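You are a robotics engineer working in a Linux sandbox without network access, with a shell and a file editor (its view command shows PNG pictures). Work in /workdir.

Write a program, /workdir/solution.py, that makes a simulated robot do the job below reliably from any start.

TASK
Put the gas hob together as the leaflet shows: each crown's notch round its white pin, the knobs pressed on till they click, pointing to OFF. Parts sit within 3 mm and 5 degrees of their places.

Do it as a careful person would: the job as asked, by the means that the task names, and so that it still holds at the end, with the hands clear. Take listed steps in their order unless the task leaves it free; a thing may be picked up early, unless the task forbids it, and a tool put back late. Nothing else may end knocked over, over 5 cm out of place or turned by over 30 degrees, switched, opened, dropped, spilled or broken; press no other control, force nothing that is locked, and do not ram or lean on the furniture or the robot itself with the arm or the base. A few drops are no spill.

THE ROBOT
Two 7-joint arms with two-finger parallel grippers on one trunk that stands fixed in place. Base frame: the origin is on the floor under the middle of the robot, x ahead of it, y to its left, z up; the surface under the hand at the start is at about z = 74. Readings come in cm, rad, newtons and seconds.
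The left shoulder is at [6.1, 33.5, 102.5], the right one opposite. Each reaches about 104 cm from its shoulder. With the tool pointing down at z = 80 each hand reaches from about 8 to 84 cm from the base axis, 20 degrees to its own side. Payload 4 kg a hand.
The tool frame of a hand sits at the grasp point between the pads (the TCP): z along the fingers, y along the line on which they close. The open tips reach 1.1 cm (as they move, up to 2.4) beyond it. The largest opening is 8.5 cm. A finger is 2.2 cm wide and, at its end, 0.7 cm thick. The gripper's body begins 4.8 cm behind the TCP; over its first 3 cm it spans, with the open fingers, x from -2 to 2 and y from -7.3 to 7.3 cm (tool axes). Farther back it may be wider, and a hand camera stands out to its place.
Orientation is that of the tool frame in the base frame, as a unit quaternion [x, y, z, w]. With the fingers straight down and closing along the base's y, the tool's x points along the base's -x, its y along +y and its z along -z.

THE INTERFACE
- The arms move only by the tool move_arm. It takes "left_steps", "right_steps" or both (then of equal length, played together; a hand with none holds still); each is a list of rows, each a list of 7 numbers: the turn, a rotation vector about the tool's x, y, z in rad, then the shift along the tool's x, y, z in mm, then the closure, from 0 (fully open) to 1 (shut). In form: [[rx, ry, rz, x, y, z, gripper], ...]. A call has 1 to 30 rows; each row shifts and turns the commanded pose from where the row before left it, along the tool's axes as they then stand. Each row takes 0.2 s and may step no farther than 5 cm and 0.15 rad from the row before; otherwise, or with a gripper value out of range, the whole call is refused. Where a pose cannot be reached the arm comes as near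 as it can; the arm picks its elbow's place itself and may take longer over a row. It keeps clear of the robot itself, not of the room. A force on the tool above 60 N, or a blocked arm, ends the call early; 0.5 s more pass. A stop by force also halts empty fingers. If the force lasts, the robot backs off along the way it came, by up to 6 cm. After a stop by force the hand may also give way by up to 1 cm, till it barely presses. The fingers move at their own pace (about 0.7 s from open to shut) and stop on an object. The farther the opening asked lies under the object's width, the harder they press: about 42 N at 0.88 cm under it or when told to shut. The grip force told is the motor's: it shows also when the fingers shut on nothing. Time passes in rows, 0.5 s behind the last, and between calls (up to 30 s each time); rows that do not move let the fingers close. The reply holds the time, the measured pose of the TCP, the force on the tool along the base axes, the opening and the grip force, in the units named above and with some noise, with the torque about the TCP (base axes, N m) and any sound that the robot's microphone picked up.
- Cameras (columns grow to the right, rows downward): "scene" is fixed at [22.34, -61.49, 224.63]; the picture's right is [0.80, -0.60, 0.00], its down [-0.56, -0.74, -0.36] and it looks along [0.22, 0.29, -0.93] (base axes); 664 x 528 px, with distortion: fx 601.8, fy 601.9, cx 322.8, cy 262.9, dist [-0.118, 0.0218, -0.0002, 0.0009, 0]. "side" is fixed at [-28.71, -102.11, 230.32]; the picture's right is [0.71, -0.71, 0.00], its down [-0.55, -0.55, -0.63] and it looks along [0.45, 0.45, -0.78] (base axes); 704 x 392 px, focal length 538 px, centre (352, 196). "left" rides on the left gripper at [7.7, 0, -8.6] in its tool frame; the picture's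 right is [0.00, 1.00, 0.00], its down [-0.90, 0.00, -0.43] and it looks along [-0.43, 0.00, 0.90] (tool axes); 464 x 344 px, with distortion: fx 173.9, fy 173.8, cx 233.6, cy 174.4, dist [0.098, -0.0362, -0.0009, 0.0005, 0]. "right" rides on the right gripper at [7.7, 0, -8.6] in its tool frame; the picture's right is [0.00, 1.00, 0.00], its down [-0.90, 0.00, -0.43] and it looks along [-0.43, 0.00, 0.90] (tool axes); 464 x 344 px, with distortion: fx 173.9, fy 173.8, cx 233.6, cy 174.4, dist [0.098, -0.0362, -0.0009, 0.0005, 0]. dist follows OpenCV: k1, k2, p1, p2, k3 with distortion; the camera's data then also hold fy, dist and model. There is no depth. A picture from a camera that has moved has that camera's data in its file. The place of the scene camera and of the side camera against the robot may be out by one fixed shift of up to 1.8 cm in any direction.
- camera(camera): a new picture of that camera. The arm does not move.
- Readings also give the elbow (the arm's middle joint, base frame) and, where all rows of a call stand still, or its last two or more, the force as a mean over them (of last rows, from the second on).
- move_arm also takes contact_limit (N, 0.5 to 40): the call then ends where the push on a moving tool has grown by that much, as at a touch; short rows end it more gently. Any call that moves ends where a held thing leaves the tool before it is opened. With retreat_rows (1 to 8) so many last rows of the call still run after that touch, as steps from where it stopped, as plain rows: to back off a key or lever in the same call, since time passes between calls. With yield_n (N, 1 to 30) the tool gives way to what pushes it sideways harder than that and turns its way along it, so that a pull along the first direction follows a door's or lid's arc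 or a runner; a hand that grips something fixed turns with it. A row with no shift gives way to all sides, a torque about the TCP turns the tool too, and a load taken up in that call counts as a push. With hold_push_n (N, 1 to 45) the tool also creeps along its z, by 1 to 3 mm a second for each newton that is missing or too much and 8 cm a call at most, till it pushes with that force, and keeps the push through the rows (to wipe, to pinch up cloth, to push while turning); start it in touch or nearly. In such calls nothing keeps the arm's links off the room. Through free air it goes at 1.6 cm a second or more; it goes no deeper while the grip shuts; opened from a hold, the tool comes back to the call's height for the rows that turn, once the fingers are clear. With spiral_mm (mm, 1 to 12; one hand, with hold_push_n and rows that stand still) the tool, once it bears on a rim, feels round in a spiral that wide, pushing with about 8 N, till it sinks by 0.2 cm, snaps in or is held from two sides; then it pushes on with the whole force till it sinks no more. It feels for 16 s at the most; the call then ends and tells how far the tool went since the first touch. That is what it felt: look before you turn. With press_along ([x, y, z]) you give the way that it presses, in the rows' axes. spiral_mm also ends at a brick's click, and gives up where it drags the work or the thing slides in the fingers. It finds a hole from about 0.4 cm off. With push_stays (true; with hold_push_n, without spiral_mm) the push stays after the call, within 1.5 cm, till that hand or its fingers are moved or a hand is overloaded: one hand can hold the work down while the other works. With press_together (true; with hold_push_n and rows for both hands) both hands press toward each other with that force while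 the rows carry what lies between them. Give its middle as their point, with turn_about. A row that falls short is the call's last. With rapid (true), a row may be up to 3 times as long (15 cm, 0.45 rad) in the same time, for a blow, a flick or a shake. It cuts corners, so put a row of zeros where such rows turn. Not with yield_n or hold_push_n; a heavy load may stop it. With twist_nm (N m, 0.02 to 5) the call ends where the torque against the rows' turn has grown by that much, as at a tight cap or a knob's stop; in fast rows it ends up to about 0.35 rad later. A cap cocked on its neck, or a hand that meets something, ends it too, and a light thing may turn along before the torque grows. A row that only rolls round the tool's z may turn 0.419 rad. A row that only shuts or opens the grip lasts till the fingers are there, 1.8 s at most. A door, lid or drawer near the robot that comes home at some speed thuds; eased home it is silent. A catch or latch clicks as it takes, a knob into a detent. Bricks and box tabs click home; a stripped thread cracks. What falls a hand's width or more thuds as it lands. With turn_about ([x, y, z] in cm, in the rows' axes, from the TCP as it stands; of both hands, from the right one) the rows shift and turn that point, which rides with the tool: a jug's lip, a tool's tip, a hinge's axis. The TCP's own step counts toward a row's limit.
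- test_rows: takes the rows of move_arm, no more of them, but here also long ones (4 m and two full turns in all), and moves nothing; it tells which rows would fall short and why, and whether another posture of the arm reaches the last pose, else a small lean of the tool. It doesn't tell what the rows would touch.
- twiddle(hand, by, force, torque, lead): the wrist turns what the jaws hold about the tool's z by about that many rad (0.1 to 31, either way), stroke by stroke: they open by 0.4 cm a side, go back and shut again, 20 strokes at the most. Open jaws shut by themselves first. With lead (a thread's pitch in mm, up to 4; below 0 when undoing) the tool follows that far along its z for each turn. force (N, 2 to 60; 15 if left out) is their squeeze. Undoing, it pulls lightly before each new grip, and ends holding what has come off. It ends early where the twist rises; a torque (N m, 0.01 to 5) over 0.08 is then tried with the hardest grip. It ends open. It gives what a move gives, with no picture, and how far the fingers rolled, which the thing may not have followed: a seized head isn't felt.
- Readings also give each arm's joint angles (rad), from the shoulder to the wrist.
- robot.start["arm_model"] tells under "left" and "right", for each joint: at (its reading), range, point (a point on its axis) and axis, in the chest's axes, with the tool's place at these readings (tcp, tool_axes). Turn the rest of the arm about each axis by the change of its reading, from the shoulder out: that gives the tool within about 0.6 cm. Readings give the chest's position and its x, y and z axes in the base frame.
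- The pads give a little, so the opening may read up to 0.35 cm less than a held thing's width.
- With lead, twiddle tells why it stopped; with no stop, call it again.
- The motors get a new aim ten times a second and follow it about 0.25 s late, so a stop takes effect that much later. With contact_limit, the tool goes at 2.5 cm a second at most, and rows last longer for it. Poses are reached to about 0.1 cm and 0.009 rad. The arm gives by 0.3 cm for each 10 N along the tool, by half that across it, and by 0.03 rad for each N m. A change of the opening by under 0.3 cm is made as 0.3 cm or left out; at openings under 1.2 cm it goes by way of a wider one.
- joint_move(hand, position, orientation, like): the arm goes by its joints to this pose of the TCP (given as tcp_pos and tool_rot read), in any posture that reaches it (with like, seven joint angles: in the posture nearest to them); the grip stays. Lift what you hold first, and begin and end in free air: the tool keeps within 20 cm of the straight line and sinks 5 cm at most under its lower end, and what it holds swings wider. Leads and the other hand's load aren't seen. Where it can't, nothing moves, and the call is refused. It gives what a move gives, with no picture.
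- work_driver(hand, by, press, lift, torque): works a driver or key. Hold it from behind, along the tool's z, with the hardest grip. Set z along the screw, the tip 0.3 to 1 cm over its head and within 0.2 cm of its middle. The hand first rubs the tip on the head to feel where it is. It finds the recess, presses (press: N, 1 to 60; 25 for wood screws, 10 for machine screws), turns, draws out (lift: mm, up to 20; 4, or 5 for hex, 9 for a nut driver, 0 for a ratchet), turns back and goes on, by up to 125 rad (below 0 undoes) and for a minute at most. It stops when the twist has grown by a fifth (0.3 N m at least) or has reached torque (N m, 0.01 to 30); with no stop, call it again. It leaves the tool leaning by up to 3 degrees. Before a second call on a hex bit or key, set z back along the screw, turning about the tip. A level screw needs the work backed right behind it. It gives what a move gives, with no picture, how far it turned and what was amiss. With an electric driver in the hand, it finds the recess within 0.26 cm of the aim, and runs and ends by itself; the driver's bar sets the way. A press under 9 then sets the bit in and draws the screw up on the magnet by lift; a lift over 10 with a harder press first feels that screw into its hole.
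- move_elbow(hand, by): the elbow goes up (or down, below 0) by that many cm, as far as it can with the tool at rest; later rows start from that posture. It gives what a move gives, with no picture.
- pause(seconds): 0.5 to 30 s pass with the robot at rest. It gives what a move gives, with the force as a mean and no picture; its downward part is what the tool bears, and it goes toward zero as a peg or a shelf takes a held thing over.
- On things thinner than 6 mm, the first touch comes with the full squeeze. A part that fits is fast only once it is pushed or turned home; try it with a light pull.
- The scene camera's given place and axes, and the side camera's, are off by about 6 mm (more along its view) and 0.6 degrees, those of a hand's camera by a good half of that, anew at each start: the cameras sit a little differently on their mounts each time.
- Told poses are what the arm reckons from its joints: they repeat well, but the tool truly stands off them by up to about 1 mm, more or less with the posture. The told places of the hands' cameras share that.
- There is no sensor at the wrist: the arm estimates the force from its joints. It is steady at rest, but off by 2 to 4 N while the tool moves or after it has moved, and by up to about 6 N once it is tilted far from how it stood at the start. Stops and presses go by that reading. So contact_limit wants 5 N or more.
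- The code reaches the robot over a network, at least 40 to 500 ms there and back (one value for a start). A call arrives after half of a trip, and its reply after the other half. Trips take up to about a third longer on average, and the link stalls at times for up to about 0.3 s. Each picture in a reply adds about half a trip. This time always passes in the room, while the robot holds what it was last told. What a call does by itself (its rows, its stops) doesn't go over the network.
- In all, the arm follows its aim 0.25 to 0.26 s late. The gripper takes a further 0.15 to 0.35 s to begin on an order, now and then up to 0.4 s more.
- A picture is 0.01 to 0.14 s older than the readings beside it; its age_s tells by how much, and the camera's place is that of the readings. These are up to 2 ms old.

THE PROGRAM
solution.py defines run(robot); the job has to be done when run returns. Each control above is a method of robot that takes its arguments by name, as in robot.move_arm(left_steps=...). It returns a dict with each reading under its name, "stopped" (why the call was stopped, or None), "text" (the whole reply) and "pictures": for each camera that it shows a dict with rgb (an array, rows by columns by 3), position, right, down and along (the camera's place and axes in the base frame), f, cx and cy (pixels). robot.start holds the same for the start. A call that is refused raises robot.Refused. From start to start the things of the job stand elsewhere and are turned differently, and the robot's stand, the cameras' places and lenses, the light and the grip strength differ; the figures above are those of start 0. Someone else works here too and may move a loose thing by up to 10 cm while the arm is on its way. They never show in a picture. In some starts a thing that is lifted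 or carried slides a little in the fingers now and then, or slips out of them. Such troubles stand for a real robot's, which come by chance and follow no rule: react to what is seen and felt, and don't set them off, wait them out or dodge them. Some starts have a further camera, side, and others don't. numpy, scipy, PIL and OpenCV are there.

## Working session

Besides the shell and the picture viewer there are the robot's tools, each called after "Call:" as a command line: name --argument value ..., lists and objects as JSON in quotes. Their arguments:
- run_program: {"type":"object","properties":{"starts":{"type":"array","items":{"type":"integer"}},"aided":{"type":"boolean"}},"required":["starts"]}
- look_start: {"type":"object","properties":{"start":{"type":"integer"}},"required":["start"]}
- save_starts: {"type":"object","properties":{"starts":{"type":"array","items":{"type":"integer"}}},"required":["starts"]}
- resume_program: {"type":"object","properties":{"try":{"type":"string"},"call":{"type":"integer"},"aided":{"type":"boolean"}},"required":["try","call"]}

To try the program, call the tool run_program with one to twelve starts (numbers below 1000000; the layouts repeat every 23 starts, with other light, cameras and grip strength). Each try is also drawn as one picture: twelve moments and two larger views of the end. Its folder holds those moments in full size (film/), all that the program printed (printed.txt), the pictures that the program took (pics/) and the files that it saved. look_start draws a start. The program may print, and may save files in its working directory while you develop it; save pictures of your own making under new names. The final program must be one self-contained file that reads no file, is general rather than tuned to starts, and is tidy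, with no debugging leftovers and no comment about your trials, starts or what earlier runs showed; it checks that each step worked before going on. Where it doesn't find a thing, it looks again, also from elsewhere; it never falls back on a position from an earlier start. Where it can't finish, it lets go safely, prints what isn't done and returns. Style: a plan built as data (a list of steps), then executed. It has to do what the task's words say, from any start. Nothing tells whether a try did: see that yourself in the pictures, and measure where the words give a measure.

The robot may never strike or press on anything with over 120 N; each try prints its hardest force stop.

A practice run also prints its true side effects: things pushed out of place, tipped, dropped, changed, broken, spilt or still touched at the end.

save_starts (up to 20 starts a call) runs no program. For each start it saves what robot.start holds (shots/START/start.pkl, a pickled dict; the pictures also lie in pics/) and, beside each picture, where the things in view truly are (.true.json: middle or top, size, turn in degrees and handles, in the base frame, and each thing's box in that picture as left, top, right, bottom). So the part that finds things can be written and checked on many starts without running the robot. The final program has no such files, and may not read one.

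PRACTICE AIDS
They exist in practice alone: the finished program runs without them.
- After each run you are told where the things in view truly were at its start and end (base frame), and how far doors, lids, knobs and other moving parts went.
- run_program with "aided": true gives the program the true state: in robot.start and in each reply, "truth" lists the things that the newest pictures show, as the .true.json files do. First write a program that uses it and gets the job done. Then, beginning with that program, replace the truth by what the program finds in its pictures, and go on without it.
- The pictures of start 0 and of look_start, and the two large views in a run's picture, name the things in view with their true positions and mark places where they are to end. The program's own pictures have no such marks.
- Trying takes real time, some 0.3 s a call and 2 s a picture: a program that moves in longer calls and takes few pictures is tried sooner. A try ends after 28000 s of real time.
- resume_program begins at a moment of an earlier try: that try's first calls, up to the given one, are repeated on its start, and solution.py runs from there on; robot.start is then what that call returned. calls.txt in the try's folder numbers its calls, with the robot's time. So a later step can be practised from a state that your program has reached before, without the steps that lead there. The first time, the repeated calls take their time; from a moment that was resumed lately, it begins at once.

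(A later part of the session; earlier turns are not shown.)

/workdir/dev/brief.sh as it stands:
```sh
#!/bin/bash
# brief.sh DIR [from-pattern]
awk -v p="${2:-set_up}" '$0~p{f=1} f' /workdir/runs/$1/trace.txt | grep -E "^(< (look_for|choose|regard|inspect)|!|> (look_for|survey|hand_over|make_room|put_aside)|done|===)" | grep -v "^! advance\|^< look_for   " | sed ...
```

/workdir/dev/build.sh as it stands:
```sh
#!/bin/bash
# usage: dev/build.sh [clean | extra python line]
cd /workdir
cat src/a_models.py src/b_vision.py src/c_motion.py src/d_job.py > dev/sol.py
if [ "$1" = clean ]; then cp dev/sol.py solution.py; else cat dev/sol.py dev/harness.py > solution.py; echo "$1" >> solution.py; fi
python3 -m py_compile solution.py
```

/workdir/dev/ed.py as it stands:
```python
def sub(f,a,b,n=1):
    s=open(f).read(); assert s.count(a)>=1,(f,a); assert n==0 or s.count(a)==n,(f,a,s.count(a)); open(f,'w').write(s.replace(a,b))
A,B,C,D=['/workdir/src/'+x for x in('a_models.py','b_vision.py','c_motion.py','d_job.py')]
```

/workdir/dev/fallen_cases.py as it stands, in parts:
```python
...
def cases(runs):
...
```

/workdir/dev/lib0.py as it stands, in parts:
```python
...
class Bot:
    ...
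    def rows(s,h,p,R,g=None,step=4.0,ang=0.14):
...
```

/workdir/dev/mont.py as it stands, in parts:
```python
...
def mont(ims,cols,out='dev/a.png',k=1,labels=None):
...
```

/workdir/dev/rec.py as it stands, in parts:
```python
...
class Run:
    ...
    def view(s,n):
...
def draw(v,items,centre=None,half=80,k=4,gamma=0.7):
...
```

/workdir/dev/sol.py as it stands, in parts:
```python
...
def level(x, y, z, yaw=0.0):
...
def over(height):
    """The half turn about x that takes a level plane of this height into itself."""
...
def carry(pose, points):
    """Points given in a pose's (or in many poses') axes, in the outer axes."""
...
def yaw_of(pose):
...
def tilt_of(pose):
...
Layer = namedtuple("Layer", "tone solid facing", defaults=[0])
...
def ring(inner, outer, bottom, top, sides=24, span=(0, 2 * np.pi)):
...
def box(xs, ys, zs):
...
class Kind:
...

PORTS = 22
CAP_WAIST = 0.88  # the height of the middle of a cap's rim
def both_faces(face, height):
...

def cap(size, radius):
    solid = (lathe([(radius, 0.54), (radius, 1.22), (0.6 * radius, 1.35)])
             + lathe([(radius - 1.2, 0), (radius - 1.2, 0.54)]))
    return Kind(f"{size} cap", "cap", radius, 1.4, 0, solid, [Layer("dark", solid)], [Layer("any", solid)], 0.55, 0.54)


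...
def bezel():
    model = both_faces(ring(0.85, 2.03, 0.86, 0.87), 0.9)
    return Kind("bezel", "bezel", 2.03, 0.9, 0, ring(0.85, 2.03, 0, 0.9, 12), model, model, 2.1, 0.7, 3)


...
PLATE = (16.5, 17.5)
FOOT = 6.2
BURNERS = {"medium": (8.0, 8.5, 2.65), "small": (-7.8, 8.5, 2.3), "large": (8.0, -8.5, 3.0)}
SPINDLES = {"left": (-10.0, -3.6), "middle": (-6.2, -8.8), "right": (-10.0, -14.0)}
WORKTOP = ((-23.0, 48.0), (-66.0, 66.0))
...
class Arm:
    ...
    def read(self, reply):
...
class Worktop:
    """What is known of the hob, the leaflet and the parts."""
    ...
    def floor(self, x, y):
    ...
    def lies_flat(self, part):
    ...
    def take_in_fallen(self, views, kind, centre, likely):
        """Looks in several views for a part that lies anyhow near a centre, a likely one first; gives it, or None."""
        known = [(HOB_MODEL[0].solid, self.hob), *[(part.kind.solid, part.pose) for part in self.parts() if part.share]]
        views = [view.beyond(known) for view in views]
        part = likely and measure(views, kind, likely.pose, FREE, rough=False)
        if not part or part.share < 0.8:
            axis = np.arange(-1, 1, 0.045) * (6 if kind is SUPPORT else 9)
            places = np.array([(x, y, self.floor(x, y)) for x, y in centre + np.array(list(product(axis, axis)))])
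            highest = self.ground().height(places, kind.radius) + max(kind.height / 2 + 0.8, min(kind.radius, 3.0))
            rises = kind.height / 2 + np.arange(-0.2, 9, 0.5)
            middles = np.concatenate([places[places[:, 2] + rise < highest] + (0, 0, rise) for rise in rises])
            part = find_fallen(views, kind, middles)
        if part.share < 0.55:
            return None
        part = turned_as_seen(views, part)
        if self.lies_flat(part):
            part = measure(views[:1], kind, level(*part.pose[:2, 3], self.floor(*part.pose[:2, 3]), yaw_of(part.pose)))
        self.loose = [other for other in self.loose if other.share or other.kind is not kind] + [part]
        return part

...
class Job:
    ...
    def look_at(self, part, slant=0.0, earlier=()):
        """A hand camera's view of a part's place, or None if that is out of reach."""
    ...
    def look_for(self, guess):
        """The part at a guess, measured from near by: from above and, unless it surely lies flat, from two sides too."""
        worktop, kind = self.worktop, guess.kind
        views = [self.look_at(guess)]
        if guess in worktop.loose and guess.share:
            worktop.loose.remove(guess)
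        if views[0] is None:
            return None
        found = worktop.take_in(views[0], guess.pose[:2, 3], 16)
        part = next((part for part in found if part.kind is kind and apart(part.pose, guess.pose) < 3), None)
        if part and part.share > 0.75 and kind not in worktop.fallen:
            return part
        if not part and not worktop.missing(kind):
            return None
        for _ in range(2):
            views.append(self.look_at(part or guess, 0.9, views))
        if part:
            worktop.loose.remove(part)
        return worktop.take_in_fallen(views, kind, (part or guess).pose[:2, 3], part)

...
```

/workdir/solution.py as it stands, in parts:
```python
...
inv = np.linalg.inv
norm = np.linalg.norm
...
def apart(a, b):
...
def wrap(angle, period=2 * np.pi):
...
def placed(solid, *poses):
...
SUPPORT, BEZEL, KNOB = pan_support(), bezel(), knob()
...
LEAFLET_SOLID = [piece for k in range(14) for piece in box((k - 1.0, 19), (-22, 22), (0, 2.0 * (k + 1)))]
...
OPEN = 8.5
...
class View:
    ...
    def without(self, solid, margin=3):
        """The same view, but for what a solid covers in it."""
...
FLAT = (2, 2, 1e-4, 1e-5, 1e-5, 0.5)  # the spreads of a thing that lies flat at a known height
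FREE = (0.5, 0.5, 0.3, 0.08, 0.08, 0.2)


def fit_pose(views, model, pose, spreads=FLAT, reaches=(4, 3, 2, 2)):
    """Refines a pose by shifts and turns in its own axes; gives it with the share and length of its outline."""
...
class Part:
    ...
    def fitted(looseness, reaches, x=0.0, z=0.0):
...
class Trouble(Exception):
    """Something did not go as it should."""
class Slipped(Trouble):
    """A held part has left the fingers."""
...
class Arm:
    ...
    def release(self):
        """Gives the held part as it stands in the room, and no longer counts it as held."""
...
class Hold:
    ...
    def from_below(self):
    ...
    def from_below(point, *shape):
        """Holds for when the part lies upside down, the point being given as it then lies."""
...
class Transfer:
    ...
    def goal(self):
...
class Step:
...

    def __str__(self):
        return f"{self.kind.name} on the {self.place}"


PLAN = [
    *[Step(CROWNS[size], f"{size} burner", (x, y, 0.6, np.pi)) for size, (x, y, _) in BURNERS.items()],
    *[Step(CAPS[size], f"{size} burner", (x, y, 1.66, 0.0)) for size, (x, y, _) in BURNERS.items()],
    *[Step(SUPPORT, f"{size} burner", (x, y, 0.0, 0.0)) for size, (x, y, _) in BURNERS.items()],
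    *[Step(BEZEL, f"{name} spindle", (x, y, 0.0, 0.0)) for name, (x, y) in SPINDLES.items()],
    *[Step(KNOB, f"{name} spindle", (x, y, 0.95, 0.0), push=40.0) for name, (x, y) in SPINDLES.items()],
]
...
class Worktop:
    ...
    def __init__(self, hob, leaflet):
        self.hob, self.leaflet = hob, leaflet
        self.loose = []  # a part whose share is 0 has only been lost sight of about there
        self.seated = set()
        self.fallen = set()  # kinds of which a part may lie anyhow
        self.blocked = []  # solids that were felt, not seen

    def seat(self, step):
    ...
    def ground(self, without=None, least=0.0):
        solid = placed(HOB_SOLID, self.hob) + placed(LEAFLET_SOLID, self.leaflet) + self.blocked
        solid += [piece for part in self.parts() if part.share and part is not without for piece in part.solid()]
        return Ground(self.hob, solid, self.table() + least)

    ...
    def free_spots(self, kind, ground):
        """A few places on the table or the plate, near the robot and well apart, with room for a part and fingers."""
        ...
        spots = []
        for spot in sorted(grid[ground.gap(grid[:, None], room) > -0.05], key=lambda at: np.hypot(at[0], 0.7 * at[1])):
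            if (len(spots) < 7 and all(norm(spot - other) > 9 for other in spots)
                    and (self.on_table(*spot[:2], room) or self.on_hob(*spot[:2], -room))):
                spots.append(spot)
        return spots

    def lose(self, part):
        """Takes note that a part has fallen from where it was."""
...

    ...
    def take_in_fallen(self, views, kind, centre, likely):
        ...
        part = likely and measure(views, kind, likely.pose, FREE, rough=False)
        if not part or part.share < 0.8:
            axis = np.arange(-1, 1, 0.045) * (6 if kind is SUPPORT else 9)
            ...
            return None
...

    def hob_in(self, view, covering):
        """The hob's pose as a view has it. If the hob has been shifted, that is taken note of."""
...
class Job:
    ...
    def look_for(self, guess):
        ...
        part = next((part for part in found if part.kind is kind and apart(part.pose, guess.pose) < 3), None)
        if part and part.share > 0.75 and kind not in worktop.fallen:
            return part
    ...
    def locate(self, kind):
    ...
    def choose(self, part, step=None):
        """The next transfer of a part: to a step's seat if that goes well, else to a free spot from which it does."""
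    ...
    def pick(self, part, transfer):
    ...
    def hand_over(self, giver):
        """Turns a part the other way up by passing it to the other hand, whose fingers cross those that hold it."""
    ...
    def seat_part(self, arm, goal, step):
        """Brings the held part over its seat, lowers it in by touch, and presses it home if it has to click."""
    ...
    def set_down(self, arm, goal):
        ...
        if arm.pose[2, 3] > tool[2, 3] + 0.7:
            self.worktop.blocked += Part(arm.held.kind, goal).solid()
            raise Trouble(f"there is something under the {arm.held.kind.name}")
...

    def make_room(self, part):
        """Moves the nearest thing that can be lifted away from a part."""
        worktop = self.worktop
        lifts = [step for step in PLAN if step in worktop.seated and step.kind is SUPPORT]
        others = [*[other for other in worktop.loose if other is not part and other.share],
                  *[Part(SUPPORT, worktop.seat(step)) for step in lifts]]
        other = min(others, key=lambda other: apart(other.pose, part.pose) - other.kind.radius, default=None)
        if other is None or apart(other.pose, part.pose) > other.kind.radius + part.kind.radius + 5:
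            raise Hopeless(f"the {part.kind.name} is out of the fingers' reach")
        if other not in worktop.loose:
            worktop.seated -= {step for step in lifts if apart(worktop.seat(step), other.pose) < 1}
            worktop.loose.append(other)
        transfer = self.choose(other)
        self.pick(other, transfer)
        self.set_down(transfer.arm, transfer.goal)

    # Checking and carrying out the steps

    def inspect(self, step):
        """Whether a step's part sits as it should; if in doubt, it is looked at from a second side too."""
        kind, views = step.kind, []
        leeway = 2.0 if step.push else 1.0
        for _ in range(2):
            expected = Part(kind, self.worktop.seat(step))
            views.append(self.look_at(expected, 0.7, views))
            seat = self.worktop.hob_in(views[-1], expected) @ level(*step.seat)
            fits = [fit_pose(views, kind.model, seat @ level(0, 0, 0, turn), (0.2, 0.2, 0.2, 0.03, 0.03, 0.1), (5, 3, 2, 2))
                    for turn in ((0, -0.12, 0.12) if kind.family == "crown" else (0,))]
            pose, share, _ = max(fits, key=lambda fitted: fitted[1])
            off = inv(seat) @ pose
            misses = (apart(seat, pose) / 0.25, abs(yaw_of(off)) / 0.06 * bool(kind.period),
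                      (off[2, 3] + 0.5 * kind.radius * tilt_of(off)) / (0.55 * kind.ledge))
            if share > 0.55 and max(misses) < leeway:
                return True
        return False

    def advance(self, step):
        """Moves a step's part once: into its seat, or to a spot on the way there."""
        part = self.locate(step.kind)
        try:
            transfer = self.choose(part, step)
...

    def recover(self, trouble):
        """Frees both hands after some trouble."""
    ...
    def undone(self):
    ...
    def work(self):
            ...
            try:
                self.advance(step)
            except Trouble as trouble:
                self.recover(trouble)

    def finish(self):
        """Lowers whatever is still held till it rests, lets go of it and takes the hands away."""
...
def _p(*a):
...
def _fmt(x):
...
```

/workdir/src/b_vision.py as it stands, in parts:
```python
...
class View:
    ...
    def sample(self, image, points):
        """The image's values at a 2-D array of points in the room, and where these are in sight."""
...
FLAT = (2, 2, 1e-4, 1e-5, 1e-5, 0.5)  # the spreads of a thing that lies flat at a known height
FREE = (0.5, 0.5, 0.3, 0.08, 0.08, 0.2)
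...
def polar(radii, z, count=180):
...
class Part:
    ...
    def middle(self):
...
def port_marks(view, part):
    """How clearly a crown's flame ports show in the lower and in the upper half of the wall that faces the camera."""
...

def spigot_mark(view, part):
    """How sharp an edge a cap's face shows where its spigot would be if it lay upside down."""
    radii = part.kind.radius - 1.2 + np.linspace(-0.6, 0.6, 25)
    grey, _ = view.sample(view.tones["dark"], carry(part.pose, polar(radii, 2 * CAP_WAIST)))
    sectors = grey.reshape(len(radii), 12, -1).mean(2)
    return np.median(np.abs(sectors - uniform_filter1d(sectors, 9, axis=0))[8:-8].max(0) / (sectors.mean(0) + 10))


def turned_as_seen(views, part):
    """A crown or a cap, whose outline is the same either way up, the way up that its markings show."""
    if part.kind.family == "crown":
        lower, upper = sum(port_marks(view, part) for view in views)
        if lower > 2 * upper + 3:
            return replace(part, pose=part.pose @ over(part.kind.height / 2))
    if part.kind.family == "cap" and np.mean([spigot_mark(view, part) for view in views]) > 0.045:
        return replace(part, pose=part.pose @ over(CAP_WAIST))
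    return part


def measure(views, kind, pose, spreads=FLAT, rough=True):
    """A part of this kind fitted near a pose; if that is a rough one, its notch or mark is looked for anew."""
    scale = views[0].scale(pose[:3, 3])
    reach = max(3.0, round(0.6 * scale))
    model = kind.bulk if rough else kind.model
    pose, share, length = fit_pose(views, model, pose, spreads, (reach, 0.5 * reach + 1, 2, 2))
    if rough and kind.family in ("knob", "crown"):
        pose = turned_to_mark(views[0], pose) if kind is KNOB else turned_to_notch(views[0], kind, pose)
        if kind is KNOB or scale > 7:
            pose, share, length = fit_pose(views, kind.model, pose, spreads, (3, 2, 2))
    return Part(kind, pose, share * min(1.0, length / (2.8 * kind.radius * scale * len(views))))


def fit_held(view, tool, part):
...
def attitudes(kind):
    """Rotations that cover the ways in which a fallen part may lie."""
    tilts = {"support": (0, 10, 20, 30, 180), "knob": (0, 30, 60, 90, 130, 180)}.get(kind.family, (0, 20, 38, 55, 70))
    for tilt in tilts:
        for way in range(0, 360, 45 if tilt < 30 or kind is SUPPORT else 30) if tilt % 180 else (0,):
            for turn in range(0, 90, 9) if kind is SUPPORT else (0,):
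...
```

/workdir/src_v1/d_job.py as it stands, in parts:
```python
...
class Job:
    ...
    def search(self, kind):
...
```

View /workdir/dev/a.png

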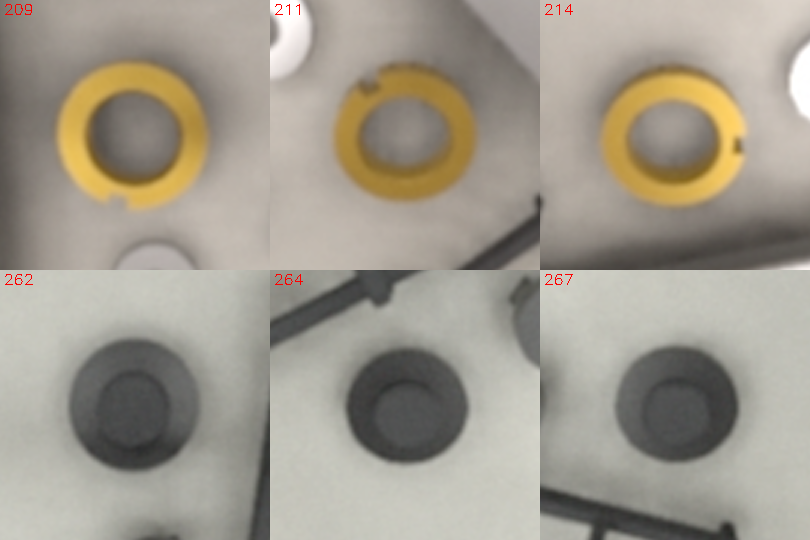

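```bash
cd /workdir; python3 - <<'E'
import sys; sys.path.insert(0,'dev')
from ed import *
s=open(A).read()
a=s.index('PORTS = 22');b=s.index('def cap(')
s=s[:a]+'''def crown_face(inner, outer, notch, z):
    half, a = 0.42, 0.5
    cheek = [(inner * np.cos(a), inner * np.sin(a)), (outer * np.cos(a), outer * np.sin(a)),
             (np.sqrt(outer ** 2 - half ** 2), half), (np.sqrt(inner ** 2 - half ** 2), half)]
    return (ring(inner, outer, z - 0.01, z, 24, (a, 2 * np.pi - a)) + box((inner - 0.02, notch), (-half, half), (z,))
            + [np.array([(x, side * y, z) for x, y in cheek]) for side in (-1, 1)])


def crown(size, radius):
    solid = ring(radius - 1.08, radius - 0.03, 0, 1.6)
    model = [Layer("any", crown_face(radius - 1.03, radius - 0.06, radius - 0.52, 1.6), 1),
             Layer("any", crown_face(radius - 1.0, radius, radius - 0.52, 0.0), -1)]
    return Kind(f"{size} crown", "crown", radius, 1.6, 2 * np.pi, solid, [Layer("brass", solid)], model, 1.4, 0.85)


'''+s[b:]
open(A,'w').write(s)
sub(A,'model = both_faces(ring(0.85, 2.03, 0.86, 0.87), 0.9)','model = [Layer("any", ring(0.85, 2.03, 0.86, 0.87), 1), Layer("any", ring(0.95, 2.1, 0, 0.01), -1)]')
sub(A,'FOOT = 6.2\n','FOOT = 6.2\nPORTS = 22\n')
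s=open(B).read()
a=s.index('def spigot_mark');b=s.index('def measure(')
s=s[:a]+'''def spigot_mark(view, part):
    """How sharp an edge shows on a cap where its spigot is, or would be if it lay the other way up."""
    radii = part.kind.radius - 1.2 + np.linspace(-0.6, 0.6, 25)
    grey, _ = view.sample(view.tones["dark"], carry(part.pose, polar(radii, 1.76 if part.pose[2, 2] > 0 else 0.0)))
    sectors = grey.reshape(len(radii), 12, -1).mean(2)
    return np.median(np.abs(sectors - uniform_filter1d(sectors, 9, axis=0))[8:-8].max(0) / (sectors.mean(0) + 10))


def agreement(views, part):
    """From -1 to 1, how well the markings of a crown or a cap agree with the way up that it is taken to lie."""
    if part.kind.family == "crown":
        lower, upper = sum(port_marks(view, part) for view in views)
        return (upper - lower) / (upper + lower + 3)
    if part.kind.family == "cap":
        mark = np.mean([spigot_mark(view, part) for view in views])
        return np.clip((0.028 - mark) / 0.012, -1, 1) * np.sign(part.pose[2, 2])
    return 0.0


def either_way_up(views, part, floor):
    """Of a part as fitted, turned over, and lying flat on a floor either way up, the one that the views bear out."""
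    kind = part.kind
    flat = level(*part.middle()[:2], floor, yaw_of(part.pose))
    rated = []
    for (pose, spreads, bonus), turn in product([(part.pose, FREE, 0.0), (flat, FLAT, 0.08)],
                                                [np.eye(4), over(kind.height / 2)]):
        other = measure(views, kind, pose @ turn, spreads, rough=False)
        rated.append((other.share + bonus + 0.15 * agreement(views, other), other))
    return max(rated, key=lambda rating: rating[0])[1]


'''+s[b:]
open(B,'w').write(s)
sub(B,'''    tilts = {"support": (0, 10, 20, 30, 180), "knob": (0, 30, 60, 90, 130, 180)}.get(kind.family, (0, 20, 38, 55, 70))
    for tilt in tilts:
''','''    tilts = {"crown": (0, 20, 38, 55, 70, 90), "cap": (0, 20, 38, 55, 70), "support": (0, 10, 20, 30, 180),
             "bezel": (0, 20, 38, 55, 125, 142, 160, 180), "knob": (0, 30, 60, 90, 130, 180)}
    for tilt in tilts[kind.family]:
''')
sub(D,'''        if part.share < 0.55:
            return None
        part = turned_as_seen(views, part)
        if self.lies_flat(part):
            part = measure(views[:1], kind, level(*part.pose[:2, 3], self.floor(*part.pose[:2, 3]), yaw_of(part.pose)))
''','''        part = either_way_up(views, part, self.floor(*part.middle()[:2]))
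        if part.share < 0.55:
            return None
''')
sub(D,'self.look_at(part or guess, 0.9, views)','self.look_at(part or guess, 1.2, views)')
E
dev/build.sh; cat > dev/t_fallen.py <<'E'
from fallen_cases import *
import time,sys
runs=[tuple(map(int,a.split('_'))) for a in sys.argv[1:]]
for r,name,ns,k,c,likely,res in cases(runs):
    V=[r.view(n) for n in ns]
    hob=[n[3] for n in r.notes if n[0]=='inspect'][0]
    w=Worktop(hob,hob@level(30,0,-4)); t=time.time()
    p=w.take_in_fallen(V,k,c,likely)
    tr=re.search(r'truth.*?tilt \d+',res)
    print(name,k.name,'L' if likely else '-',p and f'{p.middle().round(2)} tilt {np.degrees(tilt_of(p.pose)):.0f} s {p.share:.2f} ag {agreement(V,p):.2f}',f'{time.time()-t:.1f}s',tr and tr.group(0))
E
python3 dev/t_fallen.py 14_18 14_19 14_20 14_21; dev/brief.sh 014_start21 "=== normal" | grep -B4 -A3 "^!" | cut -c1-200
```

```text
14_18_187 small crown L [ 53.16 -12.94  78.77] tilt 0 s 0.79 ag 0.57 2.7s truth [88.1, 45.3, 74.8] yaw 123.0 tilt 0
14_18_209 large crown L [ 62.12 -28.15  74.77] tilt 180 s 0.95 ag 0.35 0.1s truth [68.5, 45.8, 74.8] yaw -98.0 tilt 0
14_18_228 medium cap L [55.1  35.04 74.67] tilt 180 s 0.98 ag 1.00 0.1s truth [55.0, 35.0, 74.7] yaw 58.0 tilt 180
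14_18_254 medium cap L [58.13 -4.05 78.67] tilt 0 s 1.00 ag 1.00 0.1s truth [58.0, -4.0, 78.7] yaw -117.0 tilt 0
14_18_354 bezel - [ 49.1  -26.8   74.42] tilt 180 s 0.86 ag 0.00 2.5s truth [49.0, -26.8, 74.5] yaw -179.0 tilt 180
14_18_381 bezel - [ 52.87 -13.22  78.42] tilt 180 s 0.88 ag 0.00 2.9s truth [52.8, -13.2, 78.5] yaw -100.0 tilt 180
14_18_402 bezel - [48.62 46.94 74.42] tilt 180 s 0.89 ag 0.00 2.4s truth [48.6, 46.9, 74.5] yaw -95.0 tilt 180
14_18_421 bezel - [48.83 47.01 74.42] tilt 180 s 0.90 ag 0.00 2.4s truth [48.9, 46.9, 74.5] yaw -167.0 tilt 180
14_18_439 bezel L [48.77 46.93 74.42] tilt 180 s 0.87 ag 0.00 2.4s truth [48.8, 46.9, 74.5] yaw 134.0 tilt 178
14_18_457 bezel L [48.91 46.99 74.42] tilt 180 s 0.88 ag 0.00 2.4s truth [48.9, 47.0, 74.5] yaw 75.0 tilt 179
14_18_476 bezel L [48.79 46.92 74.42] tilt 180 s 0.87 ag 0.00 2.4s truth [48.8, 46.9, 74.5] yaw 15.0 tilt 178
14_18_494 bezel L [48.82 46.96 74.42] tilt 180 s 0.88 ag 0.00 2.4s truth [48.8, 47.0, 74.5] yaw -45.0 tilt 180
14_18_512 bezel - [48.77 46.96 74.42] tilt 180 s 0.91 ag 0.00 2.4s truth [48.9, 46.9, 74.5] yaw -104.0 tilt 179
14_18_530 bezel - [48.76 46.9  74.42] tilt 180 s 0.90 ag 0.00 2.3s truth [48.8, 46.9, 74.5] yaw -165.0 tilt 179
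14_18_549 bezel - [48.8  46.96 74.42] tilt 180 s 0.91 ag 0.00 2.3s truth [48.8, 46.9, 74.5] yaw 135.0 tilt 179
14_18_567 bezel L [48.74 46.84 74.42] tilt 180 s 0.87 ag 0.00 2.4s truth [48.7, 46.8, 74.5] yaw 74.0 tilt 180
14_19_196 large crown L [ 48.93 -31.81  74.81] tilt 180 s 0.99 ag 0.81 0.2s truth [48.9, -31.8, 74.8] yaw 90.0 tilt 180
14_19_225 large crown L [61.04 -2.8  78.81] tilt 0 s 0.78 ag 0.55 3.1s truth [48.9, -31.8, 74.8] yaw 90.0 tilt 180
14_19_246 medium cap L [55.99 38.   74.71] tilt 180 s 1.00 ag 1.00 0.1s truth [55.9, 38.0, 74.7] yaw 139.0 tilt 180
14_19_262 medium cap L [55.89 37.89 74.71] tilt 180 s 1.00 ag 1.00 0.1s truth [55.9, 38.0, 74.7] yaw 139.0 tilt 180
14_19_280 medium cap L [52.95 -9.01 78.71] tilt 180 s 1.00 ag 1.00 0.1s truth [55.9, 38.0, 74.7] yaw 139.0 tilt 180
14_19_306 medium cap L [53.05 -9.09 78.71] tilt 0 s 0.99 ag 1.00 0.1s truth [55.9, 38.0, 74.7] yaw 139.0 tilt 180
14_19_410 bezel L [ 59.43 -22.87  74.46] tilt 0 s 0.91 ag 0.00 0.1s truth [59.4, -22.9, 74.4] yaw 14.0 tilt 0
14_19_429 bezel L [ 52.54 -25.3   74.46] tilt 0 s 0.90 ag 0.00 0.1s truth [52.5, -25.3, 74.4] yaw -67.0 tilt 0
14_19_450 bezel - [ 57.94 -28.85  74.46] tilt 180 s 0.94 ag 0.00 2.4s truth [57.9, -28.8, 74.5] yaw 12.0 tilt 180
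14_19_469 bezel - [ 48.84 -32.    74.46] tilt 180 s 0.89 ag 0.00 2.5s truth [52.5, -25.3, 74.4] yaw -67.0 tilt 0
14_19_482 bezel - [ 48.84 -32.    74.46] tilt 180 s 0.90 ag 0.00 2.5s truth [52.5, -25.3, 74.4] yaw -67.0 tilt 0
14_19_502 bezel - [ 48.99 -32.04  74.46] tilt 180 s 0.86 ag 0.00 2.3s truth [52.5, -25.3, 74.4] yaw -67.0 tilt 0
14_19_515 bezel - [ 48.98 -32.03  74.46] tilt 180 s 0.90 ag 0.00 2.4s truth [52.5, -25.3, 74.4] yaw -67.0 tilt 0
14_19_535 bezel - [ 49.   -32.04  74.46] tilt 180 s 0.85 ag 0.00 2.4s truth [52.5, -25.3, 74.4] yaw -67.0 tilt 0
14_19_556 bezel - [ 48.71 -32.03  74.46] tilt 180 s 0.87 ag 0.00 2.4s truth [52.5, -25.3, 74.4] yaw -67.0 tilt 0
14_19_567 bezel - None 2.3s truth [52.5, -25.3, 74.4] yaw -67.0 tilt 0
14_20_185 large crown L [ 48.92 -33.04  74.73] tilt 180 s 0.98 ag 0.80 0.1s truth [65.2, 32.2, 74.8] yaw 69.0 tilt 0
14_20_213 large crown L [62.99 28.05 74.73] tilt 0 s 0.92 ag 0.34 0.1s truth [65.2, 32.2, 74.8] yaw 69.0 tilt 0
14_20_231 large crown L [ 61.03 -13.02  78.73] tilt 0 s 0.77 ag 0.74 3.2s truth [65.2, 32.2, 74.8] yaw 69.0 tilt 0
14_20_251 medium cap L [54.99 28.96 74.63] tilt 180 s 1.00 ag 1.00 0.1s truth [55.0, 28.9, 74.7] yaw -14.0 tilt 180
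14_20_279 medium cap L [58.   -8.95 78.63] tilt 0 s 1.00 ag 1.00 0.1s truth [55.0, 28.9, 74.7] yaw -14.0 tilt 180
14_20_379 bezel L [ 57.54 -32.22  74.38] tilt 0 s 0.94 ag 0.00 0.1s truth [57.6, -32.2, 74.4] yaw 125.0 tilt 0
14_20_398 bezel L [ 69.02 -36.72  74.38] tilt 0 s 0.86 ag 0.00 0.1s truth [69.0, -36.7, 74.4] yaw -32.0 tilt 0
14_20_419 bezel - [ 53.85 -37.93  74.38] tilt 180 s 0.94 ag 0.00 2.3s truth [57.6, -32.2, 74.4] yaw 125.0 tilt 0
14_20_436 bezel - [ 48.93 -41.98  74.38] tilt 180 s 0.94 ag 0.00 2.3s truth [49.0, -42.0, 74.5] yaw 140.0 tilt 180
14_20_454 bezel - [ 48.7  -41.83  74.38] tilt 180 s 0.97 ag 0.00 2.3s truth [48.7, -41.8, 74.5] yaw -159.0 tilt 180
14_20_473 bezel - [ 48.81 -41.92  74.38] tilt 180 s 0.95 ag 0.00 2.3s truth [48.8, -41.9, 74.5] yaw -115.0 tilt 179
14_20_491 bezel - [ 48.67 -41.96  74.38] tilt 180 s 0.95 ag 0.00 2.4s truth [48.7, -42.0, 74.5] yaw 164.0 tilt 180
14_20_509 bezel - [ 48.71 -41.88  74.38] tilt 180 s 0.95 ag 0.00 2.4s truth [48.7, -41.9, 74.5] yaw -134.0 tilt 180
14_20_536 knob - [49.03 28.04 75.38] tilt 180 s 1.00 ag 0.00 2.0s truth [49.1, 28.0, 75.4] yaw 29.0 tilt 180
14_20_561 knob L [49.03 12.24 75.38] tilt 0 s 1.00 ag 0.00 0.1s truth [49.0, 12.2, 75.4] yaw -18.0 tilt 0
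14_20_581 knob L [ 67.67 -46.1   75.38] tilt 0 s 0.99 ag 0.00 0.1s truth [67.7, -46.1, 75.4] yaw -123.0 tilt 0
14_20_602 knob L [ 84.96 -57.03  75.38] tilt 0 s 1.00 ag 0.00 0.1s truth [85.0, -57.0, 75.4] yaw 124.0 tilt 0
14_20_622 knob L [ 49.08 -41.88  75.38] tilt 0 s 0.97 ag 0.00 0.1s truth [49.1, -41.9, 75.4] yaw -180.0 tilt 0
14_21_240 large crown L [ 56.93 -42.98  74.68] tilt 180 s 0.92 ag 0.58 0.1s truth [65.6, 31.4, 74.8] yaw 43.0 tilt 0
14_21_270 large crown L [60.58 37.05 74.68] tilt 0 s 0.93 ag 0.57 0.1s truth [65.6, 31.4, 74.8] yaw 43.0 tilt 0
14_21_295 medium cap L [55.84 29.93 74.58] tilt 180 s 0.89 ag 1.00 0.1s truth [56.1, 30.0, 74.7] yaw 150.0 tilt 180
> look_for <medium crown [70.46 39.96 73.88] yaw 3.7 tilt 0.0 s 0.72>
< look_for <medium crown [70.48 39.95 73.88] yaw 4.3 tilt 0.0 s 0.95> truth [70.6, 40.1, 74.8] yaw 94.0 tilt 0 ERR [-0.12 -0.15 -0.12] dyaw 0.3 
< choose <left cost 0.11 final False w 5.3 lean -0 pick [70.5 39.9 76.2] yaw 49 put [48.7 30. 76.2] yaw -45> cpu 2.1
regard held <medium crown [48.9 29.95 76.76] yaw -90.0 tilt 0.4 s 0.48>  truth [70.6, 40.1, 74.8] yaw 94.0 tilt 0 ERR [-21.7 -10.16 2.76] dyaw -94.0 
! set_down: there is something under the medium crown
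> put_aside left
regard held <medium crown [55.77 31.05 76.43] yaw -15.1 tilt 1.3 s 0.88>  truth [70.6, 40.1, 74.8] yaw 94.0 tilt 0 ERR [-14.81 -9.04 2.43] dyaw -19.1 
! set_down: there is something under the medium crown
! put_aside: there is something under the medium crown
> put_aside left
regard held <medium crown [48.6 38.01 75.93] yaw -75.1 tilt 0.4 s 0.77>  truth [70.6, 40.1, 74.8] yaw 94.0 tilt 0 ERR [-22. -2.09 1.93] dyaw -79.1 
> look_for <medium crown [48.74 38.07 74.39] yaw -75.1 tilt 0.1 s 1.00>
--
< inspect True truth [65.6, 31.4, 74.8] yaw 43.0 tilt 0 ERR [ 7.3 -49.79 4.48] dyaw -132.8 
done large crown on the large burner t=709.9 calls=293
> look_for <medium cap [55.99 29.95 73.88] yaw -0.5 tilt 0.0 s 1.00>
< look_for <medium cap [55.85 29.94 75.35] yaw 1.6 tilt 178.4 s 0.90> truth [56.1, 30.0, 74.7] yaw 150.0 tilt 180 ERR [-0.26 -0.07 -0.05] dyaw 
! choose: the medium cap can't be gripped where it lies
> make_room <medium cap [55.85 29.94 75.35] yaw 1.6 tilt 178.4 s 0.90>
! make_room: the medium cap is out of the fingers' reach
```

```bash
cd /workdir; cat > dev/x10.py <<'E'
from fallen_cases import *
from mont import mont
ims=[];L=[]
for r,name,ns,k,c,likely,res in cases([(14,18),(14,19),(14,20)]):
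    if name in('14_18_187','14_19_225','14_20_231','14_20_213'):
        v=r.view(ns[0]);P=measure([v],k,likely.pose)
        ims.append(draw(v,[(k.model[:1],P.pose,(0,0,255))],P.middle(),half=40,k=5,gamma=1));L.append(f'{name} {P.share:.2f}')
mont(ims,2,labels=L)
E
python3 dev/x10.py
```

```text
(no output)
```

View /workdir/dev/a.png

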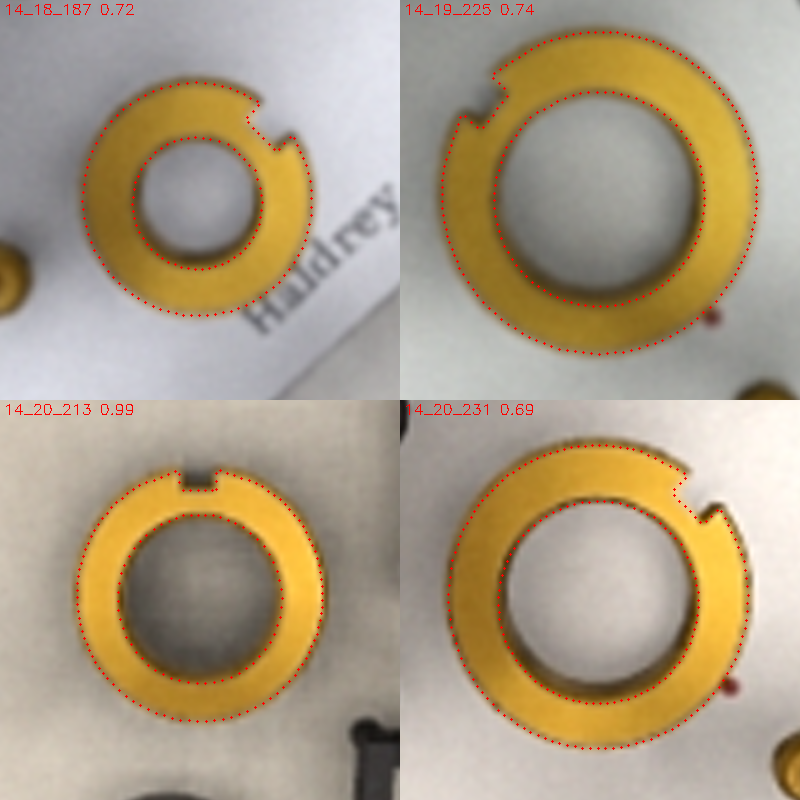

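```bash
cd /workdir; python3 - <<'E'
import sys; sys.path.insert(0,'dev')
from ed import *
sub(D,'''        self.blocked = []  # solids that were felt, not seen
''','''        self.blocked = []  # spots that looked free, but where something was felt
''')
sub(D,' + placed(LEAFLET_SOLID, self.leaflet) + self.blocked\n',' + placed(LEAFLET_SOLID, self.leaflet)\n')
sub(D,'for other in spots)\n','for other in [*spots, *self.blocked])\n')
sub(D,'self.worktop.blocked += Part(arm.held.kind, goal).solid()','self.worktop.blocked.append(goal[:3, 3])')
sub(D,'part.share > 0.75 and kind not in','part.share > 0.65 and kind not in')
sub(D,'if not part or part.share < 0.8:','if not part or part.share < 0.75:')
sub(D,'''    def __str__(self):
        return f"{self.kind.name} on the {self.place}"
''','''    def __str__(self):
        return f"{self.kind.name} on the {self.place}"

    def miss(self, hob, pose):
        """How far a pose is off the seat, as a share of what can be let pass."""
        kind, off = self.kind, inv(hob @ level(*self.seat)) @ pose
        turn = abs(wrap(yaw_of(off), kind.period)) if kind.period else 0.0
        rise = off[2, 3] + 0.5 * kind.radius * tilt_of(off)
        return max(norm(off[:2, 3]) / 0.25, turn / 0.06, rise / (0.55 * kind.ledge))
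''')
sub(D,'''    def lose(self''','''    def unseat(self, step):
        """Counts a step's part as loose again, and gives it."""
        self.seated.remove(step)
        self.loose.append(Part(step.kind, self.seat(step)))
        return self.loose[-1]

    def lose(self''')
s=open(D).read()
a=s.index('    def make_room');b=s.index('    def recover')
s=s[:a]+'''    def make_room(self, part):
        """Moves the nearest thing that can be lifted away from a part."""
        worktop = self.worktop
        others = {other: None for other in worktop.loose if other is not part and other.share}
        others |= {Part(SUPPORT, worktop.seat(step)): step for step in worktop.seated if step.kind is SUPPORT}
        other = min(others, key=lambda other: apart(other.pose, part.pose) - other.kind.radius, default=None)
        if other is None or apart(other.pose, part.pose) > other.kind.radius + part.kind.radius + 5:
            raise Trouble(f"the {part.kind.name} is out of the fingers' reach")
        if others[other]:
            other = worktop.unseat(others[other])
        transfer = self.choose(other)
        self.pick(other, transfer)
        self.put_down(transfer)

    def put_down(self, transfer):
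        if transfer.hold.from_below():
            self.hand_over(transfer.arm)
        else:
            self.set_down(transfer.arm, transfer.goal)

    # Checking and carrying out the steps

    def inspect(self, step):
        """Whether a step's part sits as it should; if in doubt, it is looked at from a second side too."""
        worktop, kind, views = self.worktop, step.kind, []
        covers = [piece for other in worktop.seated if other.kind is SUPPORT and kind.family == "cap"
                  for piece in placed(SUPPORT.solid, worktop.seat(other))]
        for _ in range(2):
            expected = Part(kind, worktop.seat(step))
            views.append(self.look_at(expected, 0.7, views).without(covers))
            hob = worktop.hob_in(views[-1], expected)
            fits = [fit_pose(views, kind.model, hob @ level(*step.seat) @ level(0, 0, 0, turn), SEATED, (5, 3, 2, 2))
                    for turn in ((0, -0.12, 0.12) if kind.family == "crown" else (0,))]
            pose, share, _ = max(fits, key=lambda fitted: fitted[1])
            if (share > 0.55 and step.miss(hob, pose) < (2.0 if step.push else 1.0)
                    and agreement(views, Part(kind, pose)) > -0.6):
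                return True
        return False

    def advance(self, step):
        """Moves a step's part once: into its seat, or to a spot on the way there."""
        worktop, part = self.worktop, self.locate(step.kind)
        if step.miss(worktop.hob, part.pose) > 1:
            try:
                transfer = self.choose(part, step)
            except Hemmed:
                return self.make_room(part)
            self.failed[transfer.arm, transfer.hold] += 1
            self.pick(part, transfer)
            if not transfer.final:
                self.put_down(transfer)
            else:
                part = self.seat_part(transfer.arm, transfer.goal, step)
                if not self.inspect(step):
                    worktop.fallen.add(step.kind)
                    raise Trouble(f"the {step.kind.name} does not sit as it should")
            self.failed[transfer.arm, transfer.hold] -= 1
            if not transfer.final:
                return
        worktop.loose.remove(part)
        worktop.seated.add(step)

    def review(self):
        """Looks at the uppermost parts again, in case a falling one has hit them."""
        for step in PLAN:
            if step.kind.family in ("cap", "support", "knob") and not self.inspect(step):
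                self.worktop.unseat(step)
                self.worktop.fallen.add(step.kind)
                raise Trouble(f"the {step} no longer sits as it should")

'''+s[b:]
open(D,'w').write(s)
sub(D,'''                self.advance(step)
            except''','''                self.advance(step)
                if self.worktop.fallen and not self.undone() and tries["review"] < 3:
                    tries["review"] += 1
                    self.review()
            except''')
sub(B,'''FREE = (0.5, 0.5, 0.3, 0.08, 0.08, 0.2)
''','''FREE = (0.5, 0.5, 0.3, 0.08, 0.08, 0.2)
SEATED = (0.2, 0.2, 0.2, 0.03, 0.03, 0.1)
''')
E
cat > dev/exp_drop.py <<'E'
_rng = None
_send = Arm.send
_dropped = Counter()
def send(self, rows, **options):
    global _rng
    if _rng is None: _rng = np.random.default_rng(int(abs(self.robot.start["left_tcp_pos"][0] * 1000)) + _SEED)
    if self.held and not options and len(rows) > 9 and _dropped[self.held.kind.name] < 1 and _rng.random() < _PDROP and abs(self.pose[2, 2]) > 0.6:
        _dropped[self.held.kind.name] += 1
        k = int(_rng.integers(3, len(rows) - 2))
        _send(self, rows[:k])
        if self.pose[2, 3] < 90 and self.pose[2, 2] < -0.7:
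            axis = _rng.normal(size=2); axis *= _rng.uniform(0, 0.12 if self.held.kind is not SUPPORT else 0.04) / norm(axis)
            up = -8 * self.pose[2, :3]
            _send(self, [[*axis, 0, *up]] * 5)
        part = self.release(); c = self.closure; self.closure = max(0, 1 - (self.hold.width + 1.5) / OPEN)
        _send(self, [self.STILL]); self.closure = c
        _p("=== dropped", _fmt(part))
        raise Slipped(part)
    return _send(self, rows, **options)
Arm.send = send
E
dev/build.sh; cat dev/exp_drop.py >> solution.py; echo '_SEED=0;_PDROP=0.6' >> solution.py
```

```text
(no output)
```

Call:
run_program --starts '[22,2,10,8]' --aided true

```text
start 22: the program ran to its end; ended at 1528 s after 618 calls; force stops 0; side effects: none; picture: runs/015_start22/film.png
truly, at the start (base frame, cm): small burner crown middle [74.6, 37.5, 74.8], turned 5.0 degrees; small burner cap middle [62.4, -33.6, 74.7], turned -164.0 degrees; pan support middle [65.6, 22.6, 76.3], turned -85.0 degrees; medium burner crown middle [62.4, 36.6, 74.8], turned 155.0 degrees; medium burner cap middle [58.9, -45.3, 74.7], turned -114.0 degrees; pan support middle [83.7, 25.1, 76.3], turned -77.0 degrees; large burner crown middle [74.2, 46.3, 74.8], turned 179.0 degrees; large burner cap middle [88.3, -56.3, 74.7], turned 66.0 degrees; pan support middle [93.2, -37.3, 76.3], turned -119.0 degrees; knob bezel middle [61.5, -26.7, 74.4], turned 173.0 degrees; knob bezel middle [78.9, -52.7, 74.4], turned -70.0 degrees; knob bezel middle [64.4, 48.6, 74.4], turned 17.0 degrees; hob knob middle [55.4, -28.9, 75.4], turned 118.0 degrees; hob knob middle [75.3, -31.4, 75.4], turned -74.0 degrees; hob knob middle [70.2, -38.6, 75.4], turned -94.0 degrees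; gas hob middle [70.0, -5.0, 77.0], turned -90.0 degrees
truly, at the end (base frame, cm): small burner crown middle [62.3, 3.4, 79.4], turned -91.0 degrees; small burner cap middle [62.3, 3.4, 80.3], turned -172.0 degrees; pan support middle [62.2, 3.4, 80.3], turned -90.0 degrees; medium burner crown middle [78.1, 3.5, 79.4], turned -89.0 degrees; medium burner cap middle [78.1, 3.5, 80.3], turned -114.0 degrees; pan support middle [78.0, 3.4, 80.3], turned 0.0 degrees; large burner crown middle [78.1, -13.5, 79.4], turned -90.0 degrees; large burner cap middle [78.1, -13.5, 80.3], turned 95.0 degrees; pan support middle [78.1, -13.5, 80.3], turned -90.0 degrees; knob bezel middle [63.9, -13.8, 78.4], turned 88.0 degrees; knob bezel middle [60.1, -19.0, 78.4], turned -71.0 degrees; knob bezel middle [60.0, -8.5, 78.4], turned -151.0 degrees; hob knob middle [63.8, -13.8, 80.4], turned -90.0 degrees; hob knob middle [60.0, -8.6, 80.4], turned -90.0 degrees; hob knob middle [60.0, -19.0, 80.4], turned -90.0 degrees
Trouble: the small crown has slipped out of the fingers.
Trouble: the large crown has slipped out of the fingers.
Trouble: the small cap has slipped out of the fingers.
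Trouble: the large cap does not sit as it should.
Trouble: the pan support has slipped out of the fingers.
Trouble: the bezel has slipped out of the fingers.
Trouble: the fingers did not close on the bezel as they should.
Trouble: the fingers did not close on the bezel as they should.
Trouble: the knob has slipped out of the fingers.

start 2: the program ran to its end; ended at 1525 s after 631 calls; force stops 0; side effects: none; picture: runs/015_start2/film.png
truly, at the start (base frame, cm): small burner crown middle [81.6, 43.2, 74.8], turned 160.0 degrees; small burner cap middle [52.4, -56.8, 74.7], turned 168.0 degrees; pan support middle [53.0, 22.2, 76.3], turned -90.0 degrees; medium burner crown middle [64.8, 46.8, 74.8], turned -157.0 degrees; medium burner cap middle [78.6, -57.7, 74.7], turned 66.0 degrees; pan support middle [72.1, 22.6, 76.3], turned -73.0 degrees; large burner crown middle [45.9, 36.4, 74.8], turned 33.0 degrees; large burner cap middle [70.6, -47.5, 74.7], turned -121.0 degrees; pan support middle [78.9, -33.2, 76.3], turned -111.0 degrees; knob bezel middle [53.2, -30.7, 74.4], turned -107.0 degrees; knob bezel middle [60.8, -29.6, 74.4], turned -26.0 degrees; knob bezel middle [58.3, 36.0, 74.4], turned -129.0 degrees; hob knob middle [54.0, -46.8, 75.4], turned -34.0 degrees; hob knob middle [69.3, -55.8, 75.4], turned -63.0 degrees; hob knob middle [60.0, -43.6, 75.4], turned 100.0 degrees; gas hob middle [65.0, -5.0, 77.0], turned -90.0 degrees
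truly, at the end (base frame, cm): small burner crown middle [57.2, 3.4, 79.4], turned -90.0 degrees; small burner cap middle [57.2, 3.4, 80.3], turned -56.0 degrees; pan support middle [57.2, 3.5, 80.3], turned -90.0 degrees; medium burner crown middle [73.0, 3.5, 79.4], turned -91.0 degrees; medium burner cap middle [73.1, 3.5, 80.3], turned 118.0 degrees; pan support middle [73.0, 3.5, 80.3], turned -90.0 degrees; large burner crown middle [73.1, -13.5, 79.4], turned -91.0 degrees; large burner cap middle [73.0, -13.5, 80.3], turned -91.0 degrees; pan support middle [73.0, -13.5, 80.3], turned -90.0 degrees; knob bezel middle [53.2, -30.7, 74.4], turned -107.0 degrees; knob bezel middle [60.8, -29.6, 74.4], turned -26.0 degrees; knob bezel middle [52.9, -13.1, 78.5], turned -41.0 degrees; hob knob middle [54.0, -46.8, 75.4], turned -34.0 degrees; hob knob middle [69.3, -55.8, 75.4], turned -63.0 degrees; hob knob middle [60.0, -43.6, 75.4], turned 100.0 degrees
Trouble: the small crown has slipped out of the fingers.
Trouble: the small crown does not go down into its seat.
Trouble: the medium cap has slipped out of the fingers.
Trouble: the small cap has slipped out of the fingers.
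Trouble: the large cap has slipped out of the fingers.
Trouble: the right hand fell short.
Trouble: the pan support has slipped out of the fingers.
Trouble: the bezel has slipped out of the fingers.
Trouble: the fingers did not close on the bezel as they should.
Trouble: the fingers did not close on the bezel as they should.
Trouble: the fingers did not close on the bezel as they should.
Stopped: the bezel on the left spindle has been tried too often.
Not done: bezel on the left spindle.
Not done: bezel on the middle spindle.
Not done: bezel on the right spindle.
Not done: knob on the left spindle.
Not done: knob on the middle spindle.
Not done: knob on the right spindle.

start 10: the program ran to its end; ended at 1098 s after 475 calls; force stops 0; side effects: none; picture: runs/015_start10/film.png
truly, at the start (base frame, cm): small burner crown middle [81.6, 44.7, 74.8], turned -44.0 degrees; small burner cap middle [63.3, -44.5, 74.7], turned -21.0 degrees; pan support middle [55.8, 26.7, 76.3], turned -90.0 degrees; medium burner crown middle [57.5, 47.6, 74.8], turned 148.0 degrees; medium burner cap middle [80.1, -44.8, 74.7], turned 14.0 degrees; pan support middle [70.8, 30.8, 76.3], turned -89.0 degrees; large burner crown middle [71.1, 46.3, 74.8], turned -7.0 degrees; large burner cap middle [73.9, -54.0, 74.7], turned -87.0 degrees; pan support middle [77.4, -28.5, 76.3], turned 71.0 degrees; knob bezel middle [54.9, -26.9, 74.4], turned -100.0 degrees; knob bezel middle [47.1, -25.5, 74.4], turned 61.0 degrees; knob bezel middle [55.0, 39.3, 74.4], turned 103.0 degrees; hob knob middle [50.7, -48.4, 75.4], turned -143.0 degrees; hob knob middle [53.0, -34.7, 75.4], turned -103.0 degrees; hob knob middle [62.1, -32.6, 75.4], turned -69.0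 degrees; gas hob middle [65.0, 0.0, 77.0], turned -90.0 degrees
truly, at the end (base frame, cm): small burner crown middle [57.3, 8.5, 79.4], turned -91.0 degrees; small burner cap middle [57.3, 8.4, 80.3], turned 93.0 degrees; pan support middle [73.1, -8.5, 80.3], turned -180.0 degrees; medium burner crown middle [73.1, 8.5, 79.4], turned -90.0 degrees; medium burner cap middle [73.0, 8.4, 80.3], turned 39.0 degrees; pan support middle [57.3, 8.5, 80.3], turned -90.0 degrees; large burner crown middle [73.0, -8.5, 79.4], turned -91.0 degrees; large burner cap middle [73.0, -8.5, 80.3], turned -55.0 degrees; pan support middle [73.0, 8.5, 80.3], turned 90.0 degrees; knob bezel middle [54.9, -14.0, 78.4], turned -93.0 degrees; knob bezel middle [58.8, -8.8, 78.4], turned 73.0 degrees; knob bezel middle [55.1, -3.6, 78.4], turned 73.0 degrees; hob knob middle [55.0, -14.0, 80.4], turned -90.0 degrees; hob knob middle [58.8, -8.8, 80.4], turned -90.0 degrees; hob knob middle [55.0, -3.6, 80.4], turned -90.0 degrees
Trouble: the medium crown has slipped out of the fingers.
Trouble: the left hand fell short.
Trouble: the medium cap has slipped out of the fingers.
Trouble: the pan support has slipped out of the fingers.
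Trouble: the small cap has slipped out of the fingers.
Trouble: the large cap has slipped out of the fingers.
Trouble: the knob has slipped out of the fingers.

start 8: the program ran to its end; ended at 1048 s after 497 calls; force stops 0; side effects: none; picture: runs/015_start8/film.png
truly, at the start (base frame, cm): small burner crown middle [52.2, 38.0, 74.8], turned -174.0 degrees; small burner cap middle [87.6, -50.1, 74.7], turned -115.0 degrees; pan support middle [57.3, 21.3, 76.3], turned -86.0 degrees; medium burner crown middle [72.3, 38.7, 74.8], turned -48.0 degrees; medium burner cap middle [91.5, -30.5, 74.7], turned 34.0 degrees; pan support middle [78.1, 25.5, 76.3], turned -82.0 degrees; large burner crown middle [61.3, 34.4, 74.8], turned -134.0 degrees; large burner cap middle [50.9, -29.1, 74.7], turned 132.0 degrees; pan support middle [73.1, -33.4, 76.3], turned -95.0 degrees; knob bezel middle [51.4, -49.3, 74.4], turned 137.0 degrees; knob bezel middle [89.5, -39.6, 74.4], turned -95.0 degrees; knob bezel middle [55.2, 46.1, 74.4], turned 144.0 degrees; hob knob middle [61.5, -29.1, 75.4], turned -99.0 degrees; hob knob middle [56.8, -60.6, 75.4], turned -164.0 degrees; hob knob middle [77.4, -45.0, 75.4], turned 138.0 degrees; gas hob middle [65.0, -5.0, 77.0], turned -90.0 degrees
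truly, at the end (base frame, cm): small burner crown middle [57.3, 3.5, 79.4], turned -89.0 degrees; small burner cap middle [57.3, 3.4, 80.3], turned -83.0 degrees; pan support middle [57.2, 3.4, 80.3], turned 0.0 degrees; medium burner crown middle [73.0, 3.5, 79.4], turned -91.0 degrees; medium burner cap middle [73.0, 3.5, 80.3], turned 49.0 degrees; pan support middle [73.0, 3.5, 80.3], turned -90.0 degrees; large burner crown middle [73.1, -13.5, 79.4], turned -90.0 degrees; large burner cap middle [73.1, -13.5, 80.3], turned -167.0 degrees; pan support middle [73.1, -13.5, 80.3], turned -90.0 degrees; knob bezel middle [54.9, -19.0, 78.4], turned 169.0 degrees; knob bezel middle [58.8, -13.7, 78.4], turned 35.0 degrees; knob bezel middle [55.1, -8.6, 78.4], turned 86.0 degrees; hob knob middle [55.0, -8.6, 80.4], turned -90.0 degrees; hob knob middle [55.0, -19.0, 80.4], turned -90.0 degrees; hob knob middle [58.8, -13.8, 80.4], turned -90.0 degrees
Trouble: the medium crown has slipped out of the fingers.
Trouble: the small crown is no longer where it was.
Trouble: the small crown has slipped out of the fingers.
Trouble: the large crown has slipped out of the fingers.
Trouble: the small cap has slipped out of the fingers.
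Trouble: the pan support has slipped out of the fingers.
Trouble: the bezel has slipped out of the fingers.
Trouble: the knob has slipped out of the fingers.
```

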